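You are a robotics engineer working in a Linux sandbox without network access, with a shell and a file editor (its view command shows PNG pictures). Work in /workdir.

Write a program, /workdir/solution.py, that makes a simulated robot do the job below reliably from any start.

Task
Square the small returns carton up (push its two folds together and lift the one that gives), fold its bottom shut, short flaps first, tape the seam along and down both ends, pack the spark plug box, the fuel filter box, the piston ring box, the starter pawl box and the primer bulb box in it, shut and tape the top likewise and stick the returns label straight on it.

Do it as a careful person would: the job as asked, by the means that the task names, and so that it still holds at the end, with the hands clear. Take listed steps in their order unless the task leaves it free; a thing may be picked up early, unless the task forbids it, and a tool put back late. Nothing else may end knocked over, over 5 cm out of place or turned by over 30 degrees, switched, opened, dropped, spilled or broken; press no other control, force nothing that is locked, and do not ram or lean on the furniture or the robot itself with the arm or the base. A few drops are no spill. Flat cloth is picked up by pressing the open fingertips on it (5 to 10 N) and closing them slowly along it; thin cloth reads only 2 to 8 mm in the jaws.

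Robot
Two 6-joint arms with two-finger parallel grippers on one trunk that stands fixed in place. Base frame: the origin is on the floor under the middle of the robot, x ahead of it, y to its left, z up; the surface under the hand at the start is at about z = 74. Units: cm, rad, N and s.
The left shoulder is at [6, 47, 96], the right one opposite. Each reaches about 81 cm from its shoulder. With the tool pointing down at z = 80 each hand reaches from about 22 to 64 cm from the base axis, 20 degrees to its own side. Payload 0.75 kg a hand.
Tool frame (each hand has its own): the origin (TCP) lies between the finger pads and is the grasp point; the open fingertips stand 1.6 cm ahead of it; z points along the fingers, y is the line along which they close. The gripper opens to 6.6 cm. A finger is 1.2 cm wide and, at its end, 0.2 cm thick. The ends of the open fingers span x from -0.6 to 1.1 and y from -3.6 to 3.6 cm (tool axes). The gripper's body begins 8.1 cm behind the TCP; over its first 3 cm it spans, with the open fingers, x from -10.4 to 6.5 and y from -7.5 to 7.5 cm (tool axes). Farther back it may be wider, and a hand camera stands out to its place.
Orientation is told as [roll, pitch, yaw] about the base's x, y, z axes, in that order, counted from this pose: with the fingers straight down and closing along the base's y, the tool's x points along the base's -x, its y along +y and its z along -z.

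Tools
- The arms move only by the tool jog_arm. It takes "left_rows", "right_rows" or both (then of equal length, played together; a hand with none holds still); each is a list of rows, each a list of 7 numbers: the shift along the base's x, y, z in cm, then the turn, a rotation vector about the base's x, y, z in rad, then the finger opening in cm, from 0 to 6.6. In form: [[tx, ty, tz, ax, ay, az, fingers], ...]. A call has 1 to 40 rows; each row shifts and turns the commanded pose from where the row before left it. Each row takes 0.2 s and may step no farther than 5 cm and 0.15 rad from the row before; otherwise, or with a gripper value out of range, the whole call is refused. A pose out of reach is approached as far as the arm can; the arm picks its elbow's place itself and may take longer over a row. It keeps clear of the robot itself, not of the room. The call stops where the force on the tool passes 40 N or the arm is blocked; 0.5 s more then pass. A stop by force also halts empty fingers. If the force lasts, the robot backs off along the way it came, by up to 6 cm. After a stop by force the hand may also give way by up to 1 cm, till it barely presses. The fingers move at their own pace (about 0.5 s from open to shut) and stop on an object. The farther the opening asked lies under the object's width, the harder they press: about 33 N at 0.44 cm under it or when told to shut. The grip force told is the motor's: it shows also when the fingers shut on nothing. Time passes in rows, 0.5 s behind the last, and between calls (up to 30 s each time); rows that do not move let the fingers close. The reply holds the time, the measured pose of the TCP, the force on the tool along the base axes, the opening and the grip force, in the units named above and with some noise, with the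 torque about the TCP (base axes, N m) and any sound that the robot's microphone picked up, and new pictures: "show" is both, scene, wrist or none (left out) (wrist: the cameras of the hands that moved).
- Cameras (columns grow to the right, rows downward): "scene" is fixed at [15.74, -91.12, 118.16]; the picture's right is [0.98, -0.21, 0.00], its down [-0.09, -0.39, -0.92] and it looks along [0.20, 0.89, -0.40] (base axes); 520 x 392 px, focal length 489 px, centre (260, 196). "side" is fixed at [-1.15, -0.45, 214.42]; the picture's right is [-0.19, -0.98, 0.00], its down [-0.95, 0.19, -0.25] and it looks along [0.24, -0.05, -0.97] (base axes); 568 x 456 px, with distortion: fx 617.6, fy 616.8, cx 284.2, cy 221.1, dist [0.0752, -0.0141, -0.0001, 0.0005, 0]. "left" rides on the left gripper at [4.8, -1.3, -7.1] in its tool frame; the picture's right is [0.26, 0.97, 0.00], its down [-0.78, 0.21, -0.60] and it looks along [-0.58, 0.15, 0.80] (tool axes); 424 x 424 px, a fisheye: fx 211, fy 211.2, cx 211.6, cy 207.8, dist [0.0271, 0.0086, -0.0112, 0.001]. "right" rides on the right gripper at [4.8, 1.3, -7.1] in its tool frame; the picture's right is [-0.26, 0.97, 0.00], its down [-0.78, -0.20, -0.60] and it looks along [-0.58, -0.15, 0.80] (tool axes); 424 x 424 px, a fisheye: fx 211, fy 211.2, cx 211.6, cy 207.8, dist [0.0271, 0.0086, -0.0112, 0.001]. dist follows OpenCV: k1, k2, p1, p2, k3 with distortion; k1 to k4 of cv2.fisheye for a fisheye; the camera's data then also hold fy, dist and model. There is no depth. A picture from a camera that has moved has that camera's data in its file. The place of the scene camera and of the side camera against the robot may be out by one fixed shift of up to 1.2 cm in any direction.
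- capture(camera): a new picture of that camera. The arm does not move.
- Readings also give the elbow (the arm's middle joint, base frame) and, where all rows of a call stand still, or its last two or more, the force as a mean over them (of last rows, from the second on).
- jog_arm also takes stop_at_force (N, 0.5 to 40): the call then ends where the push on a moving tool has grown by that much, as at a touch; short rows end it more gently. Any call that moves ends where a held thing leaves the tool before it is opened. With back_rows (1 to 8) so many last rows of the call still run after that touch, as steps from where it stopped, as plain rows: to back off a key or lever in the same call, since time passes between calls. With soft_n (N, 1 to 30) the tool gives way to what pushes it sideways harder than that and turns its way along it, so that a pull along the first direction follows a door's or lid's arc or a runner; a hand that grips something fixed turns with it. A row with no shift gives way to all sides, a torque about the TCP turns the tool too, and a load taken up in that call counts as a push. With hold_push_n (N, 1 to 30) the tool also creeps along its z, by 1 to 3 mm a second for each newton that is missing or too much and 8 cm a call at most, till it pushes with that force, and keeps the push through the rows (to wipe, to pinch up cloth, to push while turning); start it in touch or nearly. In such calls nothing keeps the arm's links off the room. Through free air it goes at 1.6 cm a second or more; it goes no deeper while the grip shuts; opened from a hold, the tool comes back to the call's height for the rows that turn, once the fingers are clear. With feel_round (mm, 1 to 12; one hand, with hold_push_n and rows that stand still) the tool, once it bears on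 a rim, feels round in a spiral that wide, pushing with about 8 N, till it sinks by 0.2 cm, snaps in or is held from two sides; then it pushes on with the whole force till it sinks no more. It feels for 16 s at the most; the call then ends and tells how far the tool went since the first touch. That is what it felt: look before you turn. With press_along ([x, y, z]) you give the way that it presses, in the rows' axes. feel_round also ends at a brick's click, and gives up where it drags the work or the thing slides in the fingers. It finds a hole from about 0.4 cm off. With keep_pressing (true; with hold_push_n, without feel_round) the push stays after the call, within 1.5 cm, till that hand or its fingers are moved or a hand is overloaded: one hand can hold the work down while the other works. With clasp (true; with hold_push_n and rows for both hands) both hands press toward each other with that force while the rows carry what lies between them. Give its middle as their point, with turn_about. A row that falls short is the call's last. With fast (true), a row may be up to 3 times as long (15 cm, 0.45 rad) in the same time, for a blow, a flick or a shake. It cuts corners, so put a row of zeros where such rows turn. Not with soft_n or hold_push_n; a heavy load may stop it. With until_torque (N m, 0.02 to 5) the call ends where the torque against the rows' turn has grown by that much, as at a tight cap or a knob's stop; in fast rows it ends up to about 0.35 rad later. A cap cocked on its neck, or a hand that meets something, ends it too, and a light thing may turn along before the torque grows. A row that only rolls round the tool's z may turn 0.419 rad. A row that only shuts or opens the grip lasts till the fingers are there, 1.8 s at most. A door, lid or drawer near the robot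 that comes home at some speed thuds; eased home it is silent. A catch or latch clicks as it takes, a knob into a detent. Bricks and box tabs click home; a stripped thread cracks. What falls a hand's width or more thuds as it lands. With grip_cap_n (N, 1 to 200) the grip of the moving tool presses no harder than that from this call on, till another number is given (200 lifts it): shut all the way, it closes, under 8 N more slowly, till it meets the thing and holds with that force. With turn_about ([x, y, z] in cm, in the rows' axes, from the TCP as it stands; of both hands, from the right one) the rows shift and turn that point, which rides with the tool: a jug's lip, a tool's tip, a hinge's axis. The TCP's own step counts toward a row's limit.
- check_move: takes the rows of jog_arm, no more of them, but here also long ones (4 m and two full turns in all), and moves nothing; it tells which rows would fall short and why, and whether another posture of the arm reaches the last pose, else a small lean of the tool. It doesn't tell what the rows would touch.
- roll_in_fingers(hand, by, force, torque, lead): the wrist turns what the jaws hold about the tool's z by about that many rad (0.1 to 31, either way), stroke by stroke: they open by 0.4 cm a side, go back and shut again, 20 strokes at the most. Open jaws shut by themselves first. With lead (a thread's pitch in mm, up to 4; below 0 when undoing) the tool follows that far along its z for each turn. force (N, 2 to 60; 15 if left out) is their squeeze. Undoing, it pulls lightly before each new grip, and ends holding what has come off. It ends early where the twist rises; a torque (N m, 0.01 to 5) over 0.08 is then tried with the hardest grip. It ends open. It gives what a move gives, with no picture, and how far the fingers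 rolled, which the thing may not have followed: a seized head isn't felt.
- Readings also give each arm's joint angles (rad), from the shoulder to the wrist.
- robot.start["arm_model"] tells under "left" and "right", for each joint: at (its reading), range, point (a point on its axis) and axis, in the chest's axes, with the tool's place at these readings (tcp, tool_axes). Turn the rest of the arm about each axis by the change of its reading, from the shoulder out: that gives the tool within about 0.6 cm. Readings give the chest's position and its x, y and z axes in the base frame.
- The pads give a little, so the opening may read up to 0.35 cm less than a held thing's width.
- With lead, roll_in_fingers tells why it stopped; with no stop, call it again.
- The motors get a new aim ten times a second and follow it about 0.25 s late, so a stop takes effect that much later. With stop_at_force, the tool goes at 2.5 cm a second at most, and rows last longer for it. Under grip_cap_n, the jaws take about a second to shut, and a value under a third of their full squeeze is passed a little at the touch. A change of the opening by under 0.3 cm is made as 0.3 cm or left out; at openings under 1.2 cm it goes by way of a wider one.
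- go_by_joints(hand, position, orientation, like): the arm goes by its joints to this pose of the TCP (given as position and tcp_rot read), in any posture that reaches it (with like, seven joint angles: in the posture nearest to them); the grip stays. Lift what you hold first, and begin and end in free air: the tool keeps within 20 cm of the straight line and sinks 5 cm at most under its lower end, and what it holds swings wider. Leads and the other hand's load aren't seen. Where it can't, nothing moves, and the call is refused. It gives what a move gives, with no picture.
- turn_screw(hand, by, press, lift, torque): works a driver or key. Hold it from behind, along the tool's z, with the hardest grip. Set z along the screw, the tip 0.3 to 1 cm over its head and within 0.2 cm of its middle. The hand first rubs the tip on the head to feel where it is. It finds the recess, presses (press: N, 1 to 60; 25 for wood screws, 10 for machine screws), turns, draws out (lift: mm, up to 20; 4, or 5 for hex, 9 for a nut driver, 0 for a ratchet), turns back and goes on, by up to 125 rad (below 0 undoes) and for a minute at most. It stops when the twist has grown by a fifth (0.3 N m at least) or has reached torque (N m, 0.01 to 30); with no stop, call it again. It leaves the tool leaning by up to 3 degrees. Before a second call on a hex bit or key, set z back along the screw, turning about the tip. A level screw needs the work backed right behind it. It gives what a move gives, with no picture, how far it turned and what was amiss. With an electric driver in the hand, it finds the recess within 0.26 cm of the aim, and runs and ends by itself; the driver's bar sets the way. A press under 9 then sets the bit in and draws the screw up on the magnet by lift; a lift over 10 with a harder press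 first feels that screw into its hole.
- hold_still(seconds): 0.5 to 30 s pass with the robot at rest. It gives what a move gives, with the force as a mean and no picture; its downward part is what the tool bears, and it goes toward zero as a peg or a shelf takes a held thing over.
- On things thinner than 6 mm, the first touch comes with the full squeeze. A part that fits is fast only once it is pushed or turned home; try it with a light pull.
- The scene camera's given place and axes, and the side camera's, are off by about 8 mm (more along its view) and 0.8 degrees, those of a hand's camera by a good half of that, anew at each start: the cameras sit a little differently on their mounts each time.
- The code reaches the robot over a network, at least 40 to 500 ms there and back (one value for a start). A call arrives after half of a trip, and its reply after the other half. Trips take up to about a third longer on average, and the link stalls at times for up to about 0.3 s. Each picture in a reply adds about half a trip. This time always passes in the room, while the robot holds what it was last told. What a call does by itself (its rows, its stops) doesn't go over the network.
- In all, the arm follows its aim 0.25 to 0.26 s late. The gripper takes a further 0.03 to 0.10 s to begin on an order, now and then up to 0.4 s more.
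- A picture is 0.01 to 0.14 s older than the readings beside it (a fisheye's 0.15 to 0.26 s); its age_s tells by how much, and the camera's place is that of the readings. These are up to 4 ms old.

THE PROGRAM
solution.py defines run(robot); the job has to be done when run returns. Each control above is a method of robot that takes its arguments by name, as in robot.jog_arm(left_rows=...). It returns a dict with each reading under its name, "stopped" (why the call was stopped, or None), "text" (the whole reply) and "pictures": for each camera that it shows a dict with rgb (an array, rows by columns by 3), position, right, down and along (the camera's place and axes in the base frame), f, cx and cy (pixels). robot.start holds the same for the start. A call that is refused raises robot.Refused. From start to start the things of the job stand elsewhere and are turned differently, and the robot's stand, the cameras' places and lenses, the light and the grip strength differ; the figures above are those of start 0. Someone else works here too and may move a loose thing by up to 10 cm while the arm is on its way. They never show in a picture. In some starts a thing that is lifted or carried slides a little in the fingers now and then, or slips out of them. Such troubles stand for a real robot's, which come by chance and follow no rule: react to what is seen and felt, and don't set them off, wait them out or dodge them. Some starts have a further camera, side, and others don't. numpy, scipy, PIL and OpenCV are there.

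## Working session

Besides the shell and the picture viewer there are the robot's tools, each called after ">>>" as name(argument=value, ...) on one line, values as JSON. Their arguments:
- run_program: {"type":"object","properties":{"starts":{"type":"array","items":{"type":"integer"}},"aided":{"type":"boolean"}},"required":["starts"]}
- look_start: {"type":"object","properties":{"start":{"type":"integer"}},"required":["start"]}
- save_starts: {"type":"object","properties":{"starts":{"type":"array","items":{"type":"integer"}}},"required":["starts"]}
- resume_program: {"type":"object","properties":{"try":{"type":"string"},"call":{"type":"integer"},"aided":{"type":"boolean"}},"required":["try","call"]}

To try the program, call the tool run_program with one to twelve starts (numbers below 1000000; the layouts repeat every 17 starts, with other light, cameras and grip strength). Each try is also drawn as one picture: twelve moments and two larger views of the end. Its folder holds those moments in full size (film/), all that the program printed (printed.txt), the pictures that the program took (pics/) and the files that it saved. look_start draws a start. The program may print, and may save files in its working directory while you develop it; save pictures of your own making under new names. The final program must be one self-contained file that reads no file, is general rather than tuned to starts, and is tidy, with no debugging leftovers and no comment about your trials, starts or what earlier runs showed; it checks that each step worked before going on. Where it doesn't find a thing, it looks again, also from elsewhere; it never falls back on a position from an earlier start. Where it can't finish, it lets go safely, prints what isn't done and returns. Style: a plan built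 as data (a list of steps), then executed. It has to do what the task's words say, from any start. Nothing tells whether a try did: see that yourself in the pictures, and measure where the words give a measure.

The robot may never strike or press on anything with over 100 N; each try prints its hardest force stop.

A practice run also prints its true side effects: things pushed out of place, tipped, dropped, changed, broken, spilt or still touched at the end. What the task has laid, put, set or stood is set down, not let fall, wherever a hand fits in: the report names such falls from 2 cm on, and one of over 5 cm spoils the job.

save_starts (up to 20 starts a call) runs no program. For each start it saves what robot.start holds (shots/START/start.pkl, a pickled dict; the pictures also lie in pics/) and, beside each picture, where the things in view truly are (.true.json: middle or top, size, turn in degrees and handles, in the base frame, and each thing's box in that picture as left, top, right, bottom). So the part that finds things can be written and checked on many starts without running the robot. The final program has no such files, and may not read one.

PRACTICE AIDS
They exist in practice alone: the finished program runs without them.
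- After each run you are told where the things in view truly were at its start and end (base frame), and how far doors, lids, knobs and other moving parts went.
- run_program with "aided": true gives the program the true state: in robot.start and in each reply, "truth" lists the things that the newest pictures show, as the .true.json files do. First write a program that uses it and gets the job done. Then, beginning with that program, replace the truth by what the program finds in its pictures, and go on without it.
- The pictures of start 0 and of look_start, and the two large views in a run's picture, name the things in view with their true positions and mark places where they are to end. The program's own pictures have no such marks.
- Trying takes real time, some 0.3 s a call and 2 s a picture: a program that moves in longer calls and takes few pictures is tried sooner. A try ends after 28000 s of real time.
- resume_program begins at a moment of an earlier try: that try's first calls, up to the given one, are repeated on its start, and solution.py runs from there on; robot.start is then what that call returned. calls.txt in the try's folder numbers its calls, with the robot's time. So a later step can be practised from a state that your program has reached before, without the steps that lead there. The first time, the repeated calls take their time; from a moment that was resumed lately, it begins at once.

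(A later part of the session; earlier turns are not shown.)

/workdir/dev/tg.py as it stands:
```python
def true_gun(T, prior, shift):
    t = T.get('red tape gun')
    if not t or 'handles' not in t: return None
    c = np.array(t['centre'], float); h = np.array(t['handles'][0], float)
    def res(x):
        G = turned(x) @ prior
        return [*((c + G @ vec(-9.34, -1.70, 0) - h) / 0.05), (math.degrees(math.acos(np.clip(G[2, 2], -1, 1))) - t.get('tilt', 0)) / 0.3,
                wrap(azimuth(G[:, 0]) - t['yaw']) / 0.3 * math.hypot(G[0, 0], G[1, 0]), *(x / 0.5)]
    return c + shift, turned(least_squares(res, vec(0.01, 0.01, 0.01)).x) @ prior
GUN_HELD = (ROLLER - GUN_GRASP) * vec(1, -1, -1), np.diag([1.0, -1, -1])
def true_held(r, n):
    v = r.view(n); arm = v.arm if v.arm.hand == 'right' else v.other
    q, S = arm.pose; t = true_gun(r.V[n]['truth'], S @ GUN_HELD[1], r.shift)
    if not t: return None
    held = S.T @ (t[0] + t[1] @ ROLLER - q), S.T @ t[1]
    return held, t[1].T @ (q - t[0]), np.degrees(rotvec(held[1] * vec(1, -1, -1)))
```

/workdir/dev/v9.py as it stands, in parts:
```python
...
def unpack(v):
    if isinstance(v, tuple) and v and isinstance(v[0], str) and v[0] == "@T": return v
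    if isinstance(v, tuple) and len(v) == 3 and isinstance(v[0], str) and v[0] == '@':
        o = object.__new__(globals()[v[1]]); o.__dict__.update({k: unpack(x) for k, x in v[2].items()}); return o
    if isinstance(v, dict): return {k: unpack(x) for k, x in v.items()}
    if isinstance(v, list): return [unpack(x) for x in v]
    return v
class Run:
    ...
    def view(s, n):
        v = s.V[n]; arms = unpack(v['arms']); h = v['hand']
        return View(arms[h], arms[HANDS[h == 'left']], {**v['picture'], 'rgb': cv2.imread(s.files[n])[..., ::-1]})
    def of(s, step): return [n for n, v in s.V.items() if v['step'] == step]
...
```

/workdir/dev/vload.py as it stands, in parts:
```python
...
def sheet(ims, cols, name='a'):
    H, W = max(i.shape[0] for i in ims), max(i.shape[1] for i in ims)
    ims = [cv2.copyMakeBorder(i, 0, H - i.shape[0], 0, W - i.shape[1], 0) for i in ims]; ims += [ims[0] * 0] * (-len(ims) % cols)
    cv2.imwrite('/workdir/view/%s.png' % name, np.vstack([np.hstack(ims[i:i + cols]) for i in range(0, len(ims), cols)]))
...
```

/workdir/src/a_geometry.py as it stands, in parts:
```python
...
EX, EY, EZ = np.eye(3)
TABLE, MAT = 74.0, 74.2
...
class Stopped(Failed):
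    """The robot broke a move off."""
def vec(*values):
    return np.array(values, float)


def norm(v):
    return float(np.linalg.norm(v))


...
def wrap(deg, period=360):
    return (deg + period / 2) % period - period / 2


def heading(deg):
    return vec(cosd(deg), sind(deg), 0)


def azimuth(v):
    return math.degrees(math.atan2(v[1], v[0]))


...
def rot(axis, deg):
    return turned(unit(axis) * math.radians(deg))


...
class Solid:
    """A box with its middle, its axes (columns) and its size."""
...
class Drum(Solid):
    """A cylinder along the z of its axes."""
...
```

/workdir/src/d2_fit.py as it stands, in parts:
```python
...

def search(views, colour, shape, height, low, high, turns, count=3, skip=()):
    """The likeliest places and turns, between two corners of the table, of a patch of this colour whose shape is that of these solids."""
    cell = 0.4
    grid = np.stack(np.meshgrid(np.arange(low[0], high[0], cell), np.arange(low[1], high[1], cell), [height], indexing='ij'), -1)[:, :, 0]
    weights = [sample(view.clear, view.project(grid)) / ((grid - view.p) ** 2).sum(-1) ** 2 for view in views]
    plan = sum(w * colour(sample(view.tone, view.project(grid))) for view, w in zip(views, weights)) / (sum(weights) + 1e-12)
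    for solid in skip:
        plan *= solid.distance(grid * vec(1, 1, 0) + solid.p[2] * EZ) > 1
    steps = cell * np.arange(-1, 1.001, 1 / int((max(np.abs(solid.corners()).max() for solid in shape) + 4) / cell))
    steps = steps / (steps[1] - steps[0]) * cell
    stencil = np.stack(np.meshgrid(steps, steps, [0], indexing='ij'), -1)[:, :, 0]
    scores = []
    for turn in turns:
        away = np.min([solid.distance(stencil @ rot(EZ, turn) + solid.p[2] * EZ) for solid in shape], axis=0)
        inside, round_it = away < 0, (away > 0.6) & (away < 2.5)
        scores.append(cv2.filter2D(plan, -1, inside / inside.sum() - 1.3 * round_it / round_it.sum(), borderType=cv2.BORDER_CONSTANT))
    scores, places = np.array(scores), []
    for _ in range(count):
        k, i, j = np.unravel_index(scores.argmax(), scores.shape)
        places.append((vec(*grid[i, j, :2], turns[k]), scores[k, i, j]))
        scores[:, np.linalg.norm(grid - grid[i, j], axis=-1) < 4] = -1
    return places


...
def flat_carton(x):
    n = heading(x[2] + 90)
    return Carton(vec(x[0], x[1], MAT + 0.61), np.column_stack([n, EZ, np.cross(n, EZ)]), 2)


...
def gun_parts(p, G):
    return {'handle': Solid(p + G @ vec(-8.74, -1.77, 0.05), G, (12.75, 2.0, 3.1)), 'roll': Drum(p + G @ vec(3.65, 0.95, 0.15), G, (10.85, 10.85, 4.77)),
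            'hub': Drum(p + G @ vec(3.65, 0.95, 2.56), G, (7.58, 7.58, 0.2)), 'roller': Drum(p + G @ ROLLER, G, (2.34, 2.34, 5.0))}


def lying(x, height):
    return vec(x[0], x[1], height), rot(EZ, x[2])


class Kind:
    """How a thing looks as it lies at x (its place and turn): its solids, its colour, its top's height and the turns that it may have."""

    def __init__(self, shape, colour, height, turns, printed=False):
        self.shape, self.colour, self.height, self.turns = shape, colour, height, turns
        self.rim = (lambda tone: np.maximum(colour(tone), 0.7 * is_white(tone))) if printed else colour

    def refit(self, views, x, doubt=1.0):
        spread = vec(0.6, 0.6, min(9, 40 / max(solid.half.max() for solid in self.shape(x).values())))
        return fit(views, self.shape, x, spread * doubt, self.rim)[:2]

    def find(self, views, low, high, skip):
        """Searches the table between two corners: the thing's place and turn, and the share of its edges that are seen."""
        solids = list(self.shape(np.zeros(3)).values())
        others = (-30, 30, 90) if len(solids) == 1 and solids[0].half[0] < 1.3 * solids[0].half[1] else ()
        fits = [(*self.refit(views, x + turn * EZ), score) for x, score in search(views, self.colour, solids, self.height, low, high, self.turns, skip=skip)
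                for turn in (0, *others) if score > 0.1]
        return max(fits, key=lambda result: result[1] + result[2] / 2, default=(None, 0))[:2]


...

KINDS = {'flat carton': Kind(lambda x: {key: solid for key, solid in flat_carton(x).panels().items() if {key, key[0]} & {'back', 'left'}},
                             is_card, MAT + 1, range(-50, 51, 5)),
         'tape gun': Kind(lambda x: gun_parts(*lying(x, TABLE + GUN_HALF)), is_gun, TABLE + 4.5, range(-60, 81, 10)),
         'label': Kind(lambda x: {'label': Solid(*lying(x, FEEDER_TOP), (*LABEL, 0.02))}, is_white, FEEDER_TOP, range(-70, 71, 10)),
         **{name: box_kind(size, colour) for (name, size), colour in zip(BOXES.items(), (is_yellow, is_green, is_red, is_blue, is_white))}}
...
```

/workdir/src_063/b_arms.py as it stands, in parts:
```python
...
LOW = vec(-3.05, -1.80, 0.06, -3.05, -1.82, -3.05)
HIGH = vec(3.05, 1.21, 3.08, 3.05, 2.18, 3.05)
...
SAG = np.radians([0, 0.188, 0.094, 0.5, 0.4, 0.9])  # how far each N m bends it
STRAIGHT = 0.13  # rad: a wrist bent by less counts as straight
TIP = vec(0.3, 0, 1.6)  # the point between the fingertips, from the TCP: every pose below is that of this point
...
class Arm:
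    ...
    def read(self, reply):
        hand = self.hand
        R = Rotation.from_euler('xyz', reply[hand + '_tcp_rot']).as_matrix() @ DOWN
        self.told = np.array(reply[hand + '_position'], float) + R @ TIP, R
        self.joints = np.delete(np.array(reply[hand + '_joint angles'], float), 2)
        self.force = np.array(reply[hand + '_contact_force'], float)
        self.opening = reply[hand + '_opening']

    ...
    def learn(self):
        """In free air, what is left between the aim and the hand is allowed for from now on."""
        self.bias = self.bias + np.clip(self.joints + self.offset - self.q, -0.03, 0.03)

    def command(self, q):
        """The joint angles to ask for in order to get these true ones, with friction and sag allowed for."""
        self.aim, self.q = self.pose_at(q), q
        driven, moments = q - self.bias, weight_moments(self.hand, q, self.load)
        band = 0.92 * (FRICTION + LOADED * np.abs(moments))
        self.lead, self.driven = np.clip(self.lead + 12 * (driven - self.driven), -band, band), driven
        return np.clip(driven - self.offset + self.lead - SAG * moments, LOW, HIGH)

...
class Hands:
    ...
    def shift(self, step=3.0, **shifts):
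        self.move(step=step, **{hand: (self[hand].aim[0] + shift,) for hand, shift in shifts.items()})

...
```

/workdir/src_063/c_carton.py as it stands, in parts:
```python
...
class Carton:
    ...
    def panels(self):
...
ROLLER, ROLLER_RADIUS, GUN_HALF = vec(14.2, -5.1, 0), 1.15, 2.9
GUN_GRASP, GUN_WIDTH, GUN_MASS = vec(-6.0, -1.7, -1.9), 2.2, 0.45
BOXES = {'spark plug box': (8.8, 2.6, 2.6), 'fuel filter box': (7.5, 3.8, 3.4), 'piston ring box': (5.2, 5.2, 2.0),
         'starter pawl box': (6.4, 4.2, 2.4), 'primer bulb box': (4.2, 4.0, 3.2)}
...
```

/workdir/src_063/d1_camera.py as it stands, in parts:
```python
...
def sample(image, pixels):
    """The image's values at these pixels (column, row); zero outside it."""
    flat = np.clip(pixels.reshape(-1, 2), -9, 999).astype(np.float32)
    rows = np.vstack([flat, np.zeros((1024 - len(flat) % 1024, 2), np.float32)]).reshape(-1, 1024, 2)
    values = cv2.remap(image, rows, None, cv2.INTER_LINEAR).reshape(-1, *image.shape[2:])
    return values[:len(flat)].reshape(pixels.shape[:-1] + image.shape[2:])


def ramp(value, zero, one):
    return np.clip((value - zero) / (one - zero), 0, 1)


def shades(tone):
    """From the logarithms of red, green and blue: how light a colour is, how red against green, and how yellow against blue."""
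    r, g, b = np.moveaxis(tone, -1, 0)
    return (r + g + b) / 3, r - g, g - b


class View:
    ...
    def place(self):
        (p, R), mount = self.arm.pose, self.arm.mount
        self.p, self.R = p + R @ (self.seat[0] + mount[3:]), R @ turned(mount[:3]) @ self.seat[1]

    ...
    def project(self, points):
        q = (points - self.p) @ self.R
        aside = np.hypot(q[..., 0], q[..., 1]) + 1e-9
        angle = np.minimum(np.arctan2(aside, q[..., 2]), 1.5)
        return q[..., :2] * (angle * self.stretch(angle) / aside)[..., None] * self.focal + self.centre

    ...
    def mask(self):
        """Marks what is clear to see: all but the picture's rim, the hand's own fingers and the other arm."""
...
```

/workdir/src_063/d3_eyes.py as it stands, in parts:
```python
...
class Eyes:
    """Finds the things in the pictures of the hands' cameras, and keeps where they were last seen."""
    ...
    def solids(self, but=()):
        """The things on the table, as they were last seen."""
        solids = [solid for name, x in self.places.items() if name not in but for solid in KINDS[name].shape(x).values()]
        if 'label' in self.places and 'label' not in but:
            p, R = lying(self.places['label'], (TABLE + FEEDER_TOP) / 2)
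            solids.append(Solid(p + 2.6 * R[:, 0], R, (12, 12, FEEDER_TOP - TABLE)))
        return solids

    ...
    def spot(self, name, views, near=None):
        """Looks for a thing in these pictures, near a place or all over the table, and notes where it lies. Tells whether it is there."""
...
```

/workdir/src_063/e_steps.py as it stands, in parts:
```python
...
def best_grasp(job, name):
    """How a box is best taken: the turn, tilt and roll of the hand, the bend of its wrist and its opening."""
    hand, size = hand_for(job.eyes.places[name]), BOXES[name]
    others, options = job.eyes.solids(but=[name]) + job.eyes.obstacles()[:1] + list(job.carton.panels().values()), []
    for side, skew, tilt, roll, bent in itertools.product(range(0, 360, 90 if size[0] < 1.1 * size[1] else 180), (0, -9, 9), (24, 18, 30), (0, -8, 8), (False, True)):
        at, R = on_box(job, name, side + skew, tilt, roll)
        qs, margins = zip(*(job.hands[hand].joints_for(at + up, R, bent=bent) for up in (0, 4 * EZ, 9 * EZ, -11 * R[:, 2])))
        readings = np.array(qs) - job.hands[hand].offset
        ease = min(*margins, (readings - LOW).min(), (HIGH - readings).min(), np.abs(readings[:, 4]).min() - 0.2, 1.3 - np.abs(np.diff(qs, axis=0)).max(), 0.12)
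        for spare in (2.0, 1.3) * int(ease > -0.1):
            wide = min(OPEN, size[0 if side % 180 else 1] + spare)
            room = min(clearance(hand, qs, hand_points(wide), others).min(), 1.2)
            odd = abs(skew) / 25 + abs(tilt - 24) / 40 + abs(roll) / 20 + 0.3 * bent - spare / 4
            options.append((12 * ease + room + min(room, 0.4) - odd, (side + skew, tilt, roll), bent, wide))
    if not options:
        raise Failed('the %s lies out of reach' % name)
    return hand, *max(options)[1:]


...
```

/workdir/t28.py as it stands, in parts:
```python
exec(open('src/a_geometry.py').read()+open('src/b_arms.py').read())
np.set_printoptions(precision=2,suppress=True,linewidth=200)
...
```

View /workdir/view/a.png

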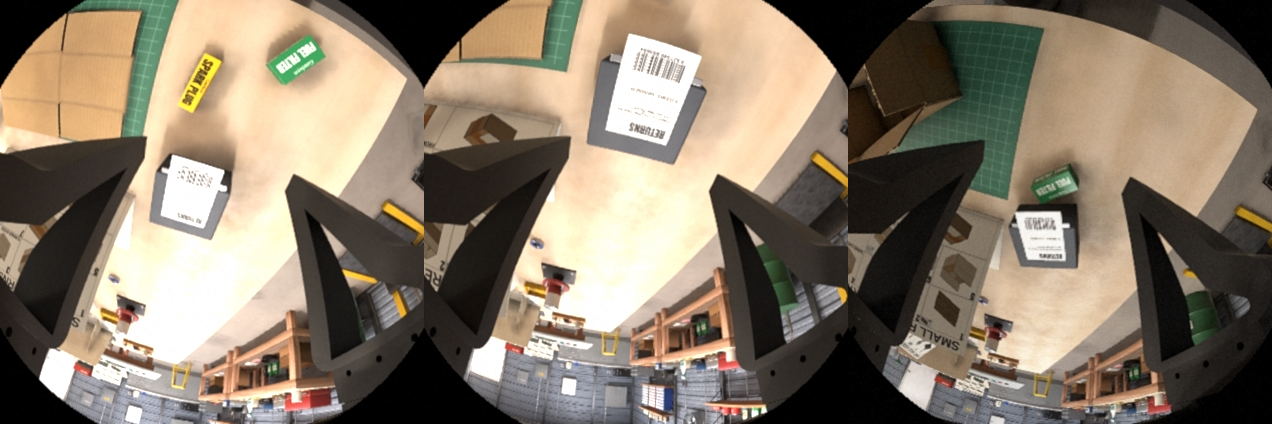

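```bash
cd /workdir && cat > dev/ed.py <<'E'
def sub(f,a,b,n=1):
    s=open(f).read(); assert s.count(a)==n or n==0 and a in s,(f,a,s.count(a)); open(f,'w').write(s.replace(a,b))
E
cat > dev/t1.py <<'E'
exec(open('/workdir/dev/v9.py').read())
def is_dark(tone):
    light, red, yellow = shades(tone)
    return ramp(light, 4.9, 4.6) * ramp(red + yellow, 0.1, 0.0) * ramp(red, -0.25, -0.15)
ims=[]
for run,st in [(63,s) for s in (49,34,36,38,39,40,42,44,46,47,48,50)]+[(62,1),(62,20),(62,26)]:
    r=Run(run,st); ns=r.of('ready'); T={}
    for n in ns: T.update(r.V[n]['truth'])
    # the calibrated arms
    later=unpack(r.V[r.of('open')[0]]['arms']); vs=[]
    for n in ns[-4:]:
        v=r.view(n)
        for a in (v.arm,v.other):
            for k in ('offset','mount','tilt','foot','longer'): setattr(a,k,getattr(later[a.hand],k))
        v.place(); v.mask(); vs.append(v)
    t=T['returns label']; tx=vec(*(np.array(t['centre'])+r.shift)[:2],t['yaw']+90)
    K=KINDS['label']; sol=list(K.shape(np.zeros(3)).values())
    P=search(vs,K.colour,sol,K.height,vec(14,-64),vec(78,64),K.turns)
    f=tx[:2]+2.6*heading(tx[2])[:2]; u=heading(tx[2]); w=np.cross(EZ,u)
    pts=np.array([vec(*f,81.5)+a*u+b*w for a in (-3,0,3) for b in (-5,5)])
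    print(st,tx,[(np.round(x-tx).astype(int).tolist(),round(float(s),2)) for x,s in P],'true support %.2f'%K.refit(vs,tx)[1],'feeder',np.median(np.stack(shades(sample(vs[2].tone,vs[2].project(pts))),-1),axis=0))
E
python dev/t1.py
```

```text
49 [50.86 33.62  2.  ] [([-1, 0, -72], 0.51), ([11, 17, 28], 0.44), ([3, 0, -72], 0.39)] true support 0.68 feeder [ 4.85  0.01 -0.02]
34 [58.3  33.03 37.  ] [([0, 0, 3], 0.63), ([14, -83, -37], 0.63), ([14, -70, -37], 0.51)] true support 0.74 feeder [ 4.76 -0.03 -0.03]
36 [58.31 35.87 20.  ] [([0, 0, 0], 0.76), ([13, -13, -30], 0.52), ([4, 1, -10], 0.41)] true support 0.75 feeder [ 4.69 -0.02 -0.04]
38 [60.77 35.48 29.  ] [([0, 1, 1], 0.57), ([4, 2, -89], 0.47), ([12, 14, -39], 0.46)] true support 0.70 feeder [ 4.78  0.01 -0.05]
39 [62.15 33.34  5.  ] [([0, 0, 5], 0.72), ([7, -57, 5], 0.43), ([4, 1, -75], 0.41)] true support 0.72 feeder [4.73 0.01 0.  ]
40 [ 52.26  38.94 -31.  ] [([0, 0, 1], 0.74), ([20, -72, 31], 0.46), ([20, -84, 31], 0.41)] true support 0.77 feeder [ 4.58 -0.04 -0.08]
42 [58.39 35.76 21.  ] [([0, 0, -1], 0.74), ([4, 1, -91], 0.44), ([-4, -1, -1], 0.33)] true support 0.75 feeder [ 4.71 -0.   -0.02]
44 [ 48.36  37.7  -25.  ] [([0, 0, 5], 0.76), ([4, -1, 85], 0.45), ([-4, 2, 5], 0.34)] true support 0.69 feeder [ 4.65  0.01 -0.04]
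46 [62.05 34.56 -8.  ] [([0, 0, -2], 0.68), ([6, -57, 18], 0.51), ([-19, -84, 28], 0.44)] true support 0.78 feeder [ 4.74 -0.   -0.02]
47 [62.05 31.8  31.  ] [([0, 0, -1], 0.64), ([10, -55, -21], 0.6), ([4, 2, -91], 0.48)] true support 0.76 feeder [ 4.78  0.01 -0.02]
48 [61.24 34.3  22.  ] [([0, 0, -2], 0.8), ([4, 1, -92], 0.42), ([-4, -2, 8], 0.35)] true support 0.77 feeder [ 4.68  0.   -0.02]
50 [46.06 37.81 12.  ] [([0, 0, -2], 0.85), ([4, 1, -2], 0.44), ([-4, -1, -2], 0.39)] true support 0.73 feeder [ 4.58 -0.02 -0.03]
1 [ 53.06  40.5  -24.  ] [([0, 0, 4], 0.72), ([4, -1, 84], 0.4), ([19, 9, 24], 0.33)] true support 0.82 feeder [ 4.7  -0.01 -0.05]
20 [48.48 39.18  0.  ] [([0, 0, 0], 0.81), ([4, 0, -70], 0.4), ([-4, 0, 0], 0.35)] true support 0.76 feeder [4.64 0.01 0.01]
26 [60.01 33.6  19.  ] [([0, 0, 1], 0.58), ([12, -9, -29], 0.47), ([-31, -18, -89], 0.42)] true support 0.70 feeder [ 4.83 -0.09 -0.09]
```

```bash
cd /workdir && python - <<'E'
exec(open('dev/ed.py').read())
sub('src/d2_fit.py',"""        others = (-30, 30, 90) if len(solids) == 1 and solids[0].half[0] < 1.3 * solids[0].half[1] else ()
        fits = [(*self.refit(views, x + turn * EZ), score) for x, score in search(views, self.colour, solids, self.height, low, high, self.turns, skip=skip)
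                for turn in (0, *others) if score > 0.1]
""","""        fits = [(*self.refit(views, vec(*x[:2], turn)), score) for x, score in search(views, self.colour, solids, self.height, low, high, self.turns, skip=skip)
                for turn in (x[2], *(turn for turn in self.turns if turn % 30 == 0)) if score > 0.1]
""")
sub('src/d2_fit.py',"turns, count=3, skip=()","turns, count=4, skip=()")
E
cat > dev/ready.py <<'E'
def ready_views(r):
    later=unpack(r.V[r.of('open')[0]]['arms']); vs=[]; T={}
    for n in r.of('ready'):
        v=r.view(n); T.update(r.V[n]['truth'])
        for a in (v.arm,v.other):
            for k in ('offset','mount','tilt','foot','longer'): setattr(a,k,getattr(later[a.hand],k))
        v.place(); v.mask(); vs.append(v)
    return vs,T
E
cat > dev/t1.py <<'E'
exec(open('/workdir/dev/v9.py').read()); exec(open('/workdir/dev/ready.py').read()); exec(open('/workdir/src/d3_eyes.py').read())
for run,st in [(63,s) for s in (49,34,36,38,39,40,42,44,46,47,48,50)]+[(62,1),(62,20),(62,26)]:
    r=Run(run,st); vs,T=ready_views(r); E=Eyes(None); E.mat=r.V[r.of('open')[0]]['mat']; out=[]; t0=time.time()
    for name in KINDS:
        ok=E.spot(name,vs[-16 if name=='flat carton' else -4:]); x=E.places.get(name)
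        t=T.get({'tape gun': 'red tape gun', 'label': 'returns label'}.get(name,name))
        if not ok: out.append(name+' NOT'); continue
        if name=='flat carton': t=T['carton back wall']; e=vec(*(flat_carton(x).panels()['back'].p - t['centre'] - r.shift)[:2], wrap(x[2] - azimuth(-np.array(t['axis'])), 180))
        else: e=vec(*(x[:2] - t['centre'][:2] - r.shift[:2]), wrap(x[2] - t['yaw'] - 90 * (name == 'label'), 90 if name[:2] in ('pi', 'pr') else 180))
        if norm(e[:2])>0.4 or abs(e[2])>3: out.append('%s %s'%(name,e))
    print(st,out,'%.1fs'%(time.time()-t0),flush=True)
E
python dev/t1.py
```

```text
49 [] 12.2s
34 [] 11.4s
36 [] 11.6s
38 [] 12.5s
39 [] 12.3s
40 [] 12.7s
42 [] 12.1s
44 [] 11.9s
46 [] 12.5s
47 [] 12.1s
48 [] 12.7s
50 [] 12.8s
1 [] 13.0s
20 [] 13.4s
26 [] 12.6s
```

```bash
cd /workdir && cat > dev/t2.py <<'E'
exec(open('/workdir/dev/v9.py').read())
ims=[]
for st in (46,36):
    r=Run(63,st); ns=[n for n,v in r.V.items() if v['hand']=='right' and 'red tape gun' in v['truth']][-5:]
    print(st,[(n,r.V[n]['truth']['red tape gun']) for n in ns][-1])
    ims+=[cv2.imread(r.files[n]) for n in (ns[0],ns[1],ns[3])]
sheet(ims,3)
E
python dev/t2.py; n=$(grep -n "RAISED" runs/063_start46/log.txt | head -1 | cut -d: -f1); sed -n "$((n-16)),$((n+1))p" runs/063_start46/log.txt | cut -c1-200
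```

```text
46 (347, {'name': 'red tape gun', 'centre': [65.7, -38.3, 78.9], 'size': [30.7, 12.5, 5.8], 'yaw': 133.0, 'tilt': 90, 'foot_top_z': [67.6, 90.3], 'handles': [[72.1, -45.1, 77.2]]})
36 (720, {'name': 'red tape gun', 'centre': [70.9, -20.4, 77.0], 'size': [30.7, 12.5, 5.8], 'yaw': 145.0, 'tilt': 1, 'foot_top_z': [73.8, 80.1], 'handles': [[79.6, -24.4, 76.8]]})
     cmd [-8.  -1.1 -7. ] aside -0.2 kin [-7.44, 0.92, 0.16] Mz 0.51
#168 t407 jog r[ 47.1  -6.3 112.2] e[-0.2 -0.4  1.7] r3 F[-1 -5  4] o2.17  heard: rip
     cmd [-4.  -1.1 -7. ] aside -0.3 kin [-3.3, 0.89, -0.07] Mz 0.43
#169 t410 jog r[ 44.   -1.1 112.3] e[-0.2 -0.6  1.8] r3 F[-1 -6  4] o2.17  heard: rip, rip
     cmd [ 2.2 -1.1 -7. ] aside -0.3 kin [2.66, 0.93, -0.16] Mz 0.40
#170 t415 jog r[ 50.  -10.2 117.1] e[-0.3  0.1 -0.4] r0 F[ 4  5 -3] o2.17  heard: snap
#171 t416 jog l[37.6  9.8 94.8] e[ 0.2  0.3 -0.2] r1 F[ 0 -1 -3] o6.61  
#172 t418 jog l[ 31.6  21.7 105.9] e[ 0.1 -0.1 -0.1] r0 F[ 4 -3  1] o6.61  
#173 t421 jog r[ 54.6 -29.1 113.3] e[-0.1  0.2 -0. ] r0 F[ 1  2 -1] o2.17  
#174 view left
#175 view right
   HELD [20.2  3.4 -1. ] [ 0.2  0.6 -0.6] support 0.47 true [20.1  3.7 -1.2] [0.5 0.5 0.6]
#176 t424 jog r[ 59.8 -31.3 105.4] e[-0.2  0.2  1. ] r1 F[1 0 0] o0.00 stopped in row 8 (right hand): the held thing left the tool; the commanded pose is now the measured one 
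  * #176 stopped in row 8 (right hand): the held thing left the tool; 
#177 t425 go_ l[ 31.2  22.  105.8] e[-0.3  0.1 -0.1] r1 F[ 4 -1  1] o6.61  
#178 t426 go_ r[ 59.7 -31.1 106.3] e[-0.3  0.3  1.9] r3 F[ 5  0 -2] o0.00  
   RAISED #178 ('stopped in row 8 (right hand): the held thing left the tool; the commanded pose is now the measured one',) play:410 < move:449 < settle:518 < return_gun:1684 < tape_seam:1797 < execut
#179 t427 jog r[ 59.7 -31.1 106.4] e[-0.1  0.1  1.1] r2 F[ 4 -1 -2] o3.19  
```

View /workdir/view/a.png

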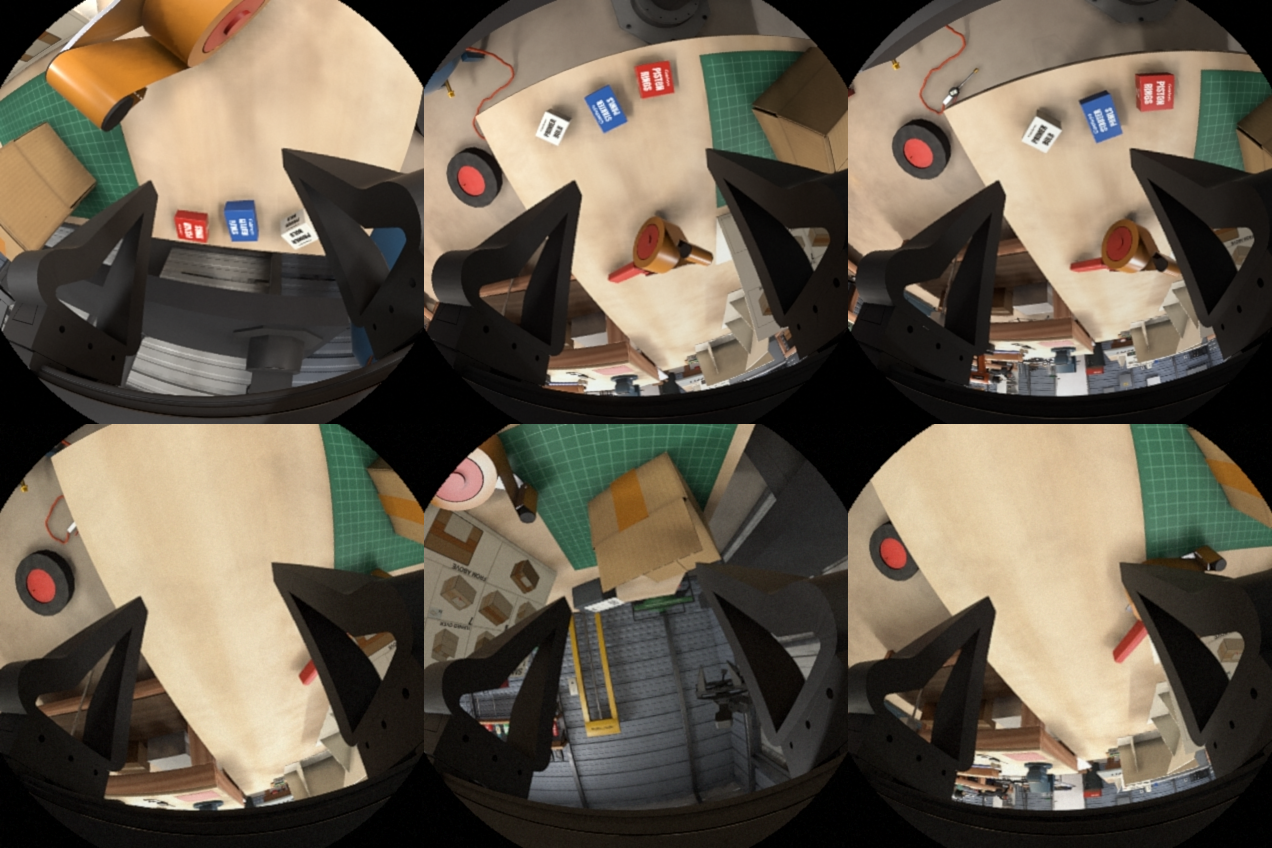

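```bash
cd /workdir
python - <<'E'
exec(open('dev/ed.py').read())
# ---- arms: contact guard
sub('src/b_arms.py','''        """In free air, what is left between the aim and the hand is allowed for from now on."""
        self.bias = self.bias + np.clip(self.joints + self.offset - self.q, -0.03, 0.03)
''','''        """In free air, what is left between the aim and the hand is allowed for from now on."""
        if norm(self.error) > 1.8:
            raise Stopped('the %s hand is held up by something' % self.hand)
        self.bias = np.clip(self.bias + self.joints + self.offset - self.q, -BIAS, BIAS)

    def ease(self, q):
        """How far, in rad, these true joint angles keep from the joints' limits and from a straight wrist."""
        readings = q - self.offset
        return min((readings - LOW).min(), (HIGH - readings).min(), abs(readings[4]) - 0.2)
''')
sub('src/b_arms.py',"STRAIGHT = 0.13","BIAS = vec(0.018, 0.02, 0.025, 0.03, 0.03, 0.03)  # the most, in rad, that each may be left off besides\nSTRAIGHT = 0.13")
sub('src/e_steps.py','''        readings = np.array(qs) - job.hands[hand].offset
        ease = min(*margins, (readings - LOW).min(), (HIGH - readings).min(), np.abs(readings[:, 4]).min() - 0.2, 1.3 - np.abs(np.diff(qs, axis=0)).max(), 0.12)
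''','''        ease = min(*margins, *map(job.hands[hand].ease, qs), 1.3 - np.abs(np.diff(qs, axis=0)).max(), 0.12)
''')
# ---- the gun's rests
sub('src/c_carton.py','''BOXES = {''','''ROLL, ROLL_RADIUS, ROLL_WIDTH = vec(3.65, 0.95, 0.15), 5.42, 4.77
# How the gun can come to rest: how far it is rolled about its length, how far its nose points up, and the height of its middle.
RESTS = {'tape gun': (0, 0, GUN_HALF), 'tape gun on its roll': (-90, 20.6, 4.95), 'overturned tape gun': (180, 0, 2.75), 'tape gun on its back': (90, 6.8, 4.55)}
BOXES = {''')
sub('src/d2_fit.py','''    return {'handle': Solid(p + G @ vec(-8.74, -1.77, 0.05), G, (12.75, 2.0, 3.1)), 'roll': Drum(p + G @ vec(3.65, 0.95, 0.15), G, (10.85, 10.85, 4.77)),
            'hub': Drum(p + G @ vec(3.65, 0.95, 2.56), G, (7.58, 7.58, 0.2)), 'roller': Drum(p + G @ ROLLER, G, (2.34, 2.34, 5.0))}
''','''    return {'handle': Solid(p + G @ vec(-8.74, -1.77, 0.05), G, (12.75, 2.0, 3.1)), 'roll': Drum(p + G @ ROLL, G, (2 * ROLL_RADIUS, 2 * ROLL_RADIUS, ROLL_WIDTH)),
            'hub': Drum(p + G @ (ROLL + 2.41 * EZ), G, (7.58, 7.58, 0.2)), 'roller': Drum(p + G @ ROLLER, G, (2.34, 2.34, 5.0))}
''')
sub('src/d2_fit.py','''class Kind:
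''','''def resting(name, x):
    roll, pitch, height = RESTS[name]
    return vec(x[0], x[1], TABLE + height), rot(EZ, x[2]) @ rot(EY, -pitch) @ rot(EX, roll)


class Kind:
''')
sub('src/d2_fit.py','''KINDS = {'flat''','''def gun_kind(name):
    return Kind(lambda x: gun_parts(*resting(name, x)), is_gun, TABLE + 4.5, range(0, 360, 10))


KINDS = {'flat''')
sub('src/d2_fit.py','''         'tape gun': Kind(lambda x: gun_parts(*lying(x, TABLE + GUN_HALF)), is_gun, TABLE + 4.5, range(-60, 81, 10)),
''','''         **{name: gun_kind(name) for name in RESTS},
''')
sub('src/e_steps.py',"    for name in KINDS:\n        job.eyes.find","    for name in ('flat carton', 'tape gun', 'label', *BOXES):\n        job.eyes.find")
E
grep -n "places\b" mock.py | head -20; sed -n 1,200p mock.py | wc -l
```

```text
7:mat,places=pickle.load(open('view/layouts.pkl','rb'))[int(sys.argv[1])]
9:def spot(self,name,views,near=None): self.places[name]=places[name]; return True
33:    if E.places:
35:        for n,x in E.places.items():
37:                low(n[:5],min(s.distance(pts).min() for s in E.solids(but=[k for k in E.places if k!=n])))
70
```

```bash
cd /workdir && cat mock.py dry.sh
```

```text
"""kinematic dry run of solution.py:  python mock.py LAYOUT [v]"""
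import sys,pickle,glob,numpy as np,os
from scipy.spatial.transform import Rotation as Rot
import solution as S
from solution import *
S.MOCK=True; S.Log.loud=len(sys.argv)>2
mat,places=pickle.load(open('view/layouts.pkl','rb'))[int(sys.argv[1])]
S.calibrate=lambda views:({h:FLAWS*0 for h in HANDS},mat,0.1)
def spot(self,name,views,near=None): self.places[name]=places[name]; return True
Eyes.spot=spot; Eyes.find=lambda self,name,views=():spot(self,name,views)
W={}; rolls=[0]
_take=Job.take
def take(self,name,hand,width): W[hand]=width; _take(self,name,hand,width)
Job.take=take
_rel=Job.release
def rel(self,*a): W.clear(); _rel(self,*a)
Job.release=rel
_roll=S.roll_tape
def roll(job): _roll(job); rolls[0]+=1
S.roll_tape=roll
def taped(views,c,end):
    n=rolls[0]-2*(c.up>0); return [n>=(1 if end<0 else 2)]*9
Eyes.taped=staticmethod(taped)
Eyes.rather=lambda self,o,c: Log.step[:3]=='tap' and Log.job.carton.flaps['front',c.up]<80
Eyes.held_label=lambda self,way:(0,0); Eyes.packed=lambda *a:True
Eyes.label=lambda self,x,h,*hands: None if hands else x
_row_to = Arm.row_to
def row_to(self, q, grip):
    def low(k, v): Log.near[k] = min(Log.near.get(k, 99), v)
    h = self.hand; p, R = forward(h, q); e, w, _ = links(h, q); hp=hand_points(grip)
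    pts = p + hp @ R.T; back = pts[hp[:, 2] < -6]; E=Log.job.eyes
    low('lim', 10 * min((q - LOW).min(), (HIGH - q).min())+.5); low('reach', 60.8 - norm(w - shoulder(h))); low('sh', 14 - weight_moments(h, q, self.load)[1])
    if E.places:
        for n,s in zip(('plat','table','board'),E.obstacles()): low(n, min(s.distance(back).min(), s.distance(np.array([e, (e + w) / 2, w])).min() - 3))
        for n,x in E.places.items():
            if n!='flat carton' and Log.step[:4] not in n and not (n=='tape gun' and Log.step[:3]=='tap') and not (n=='label' and 'label' in Log.step):
                low(n[:5],min(s.distance(pts).min() for s in E.solids(but=[k for k in E.places if k!=n])))
                c=Log.job.carton
    o = Log.hands['left' if h == 'right' else 'right']; op = o.aim[0] + hand_points(o.grip)[::2] @ o.aim[1].T
    low('hands', np.linalg.norm(pts[::2, None] - op, axis=-1).min())
    return _row_to(self, q, grip)
Arm.row_to = row_to
class R:
    class Refused(Exception): pass
    def __init__(s):
        s.start=pickle.load(open('shots/%s/start.pkl'%sys.argv[1],'rb')); s.t=0
        s.q={h:np.delete(np.array(s.start[h+'_joint angles']),2) for h in S.HANDS}; s.g={h:6.6 for h in S.HANDS}; s.c=None
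    def reply(s):
        r=dict(time=s.t,stopped=None,text='',pictures={})
        for h in S.HANDS:
            p,M=S.forward(h,s.q[h]); w=W.get(h,0)
            r.update({h+'_position':p-M@S.TIP,h+'_tcp_rot':Rot.from_matrix(M@S.DOWN).as_euler('xyz'),h+'_joint angles':np.insert(s.q[h],2,0),h+'_contact_force':[0,0,0],h+'_opening':max(w,s.g[h]),h+'_gripper_force':0,h+'_moment':[0,0,0]})
        return r
    def jog_arm(s,**k):
        A=S.Log.hands
        if s.c is None: s.c={h:S.inverse(h,*S.Log.sent0[h],s.q[h])[0] for h in S.HANDS}
        for h in S.HANDS:
            for row in k.get(h+'_rows',[]):
                assert np.linalg.norm(row[:3])<=5 and np.linalg.norm(row[3:6])<=0.15 and 0<=row[6]<=6.6,row
                p,M=S.forward(h,s.c[h]); M2=Rot.from_rotvec(row[3:6]).as_matrix()@M
                s.c[h]=S.inverse(h,p-M@S.TIP+row[:3]+M2@S.TIP,M2,s.c[h])[0]; s.g[h]=row[6]
                m=S.weight_moments(h,s.q[h],A[h].load); b=0.92*(S.FRICTION+S.LOADED*abs(m)); z=s.c[h]+S.SAG*m; s.q[h]=np.clip(s.q[h],z-b,z+b)
        s.t+=0.5+0.2*len(k.get('left_rows',k.get('right_rows'))); r=s.reply()
        if Log.step[:3]=='tap': r['text']='heard: rip'
        return r
    def go_by_joints(s,hand,position,orientation,like):
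        if s.c is None: s.c={h:S.inverse(h,*S.Log.sent0[h],s.q[h])[0] for h in S.HANDS}
        s.c[hand]=np.delete(np.array(like),2); s.q[hand]=s.c[hand].copy(); return s.reply()
    def hold_still(s,seconds): s.t+=seconds; return s.reply()
S.run(R())
for l in ${@:-1 2 3 4 5 6 7 8 9 10 11}; do echo $l; done | xargs -P 2 -I{} sh -c 'echo "{}: $(python mock.py {} 2>&1 | tail -4 | sed -E "s/[a-z0-9]+\[lim1\.[0-9]\] //g")"'
```

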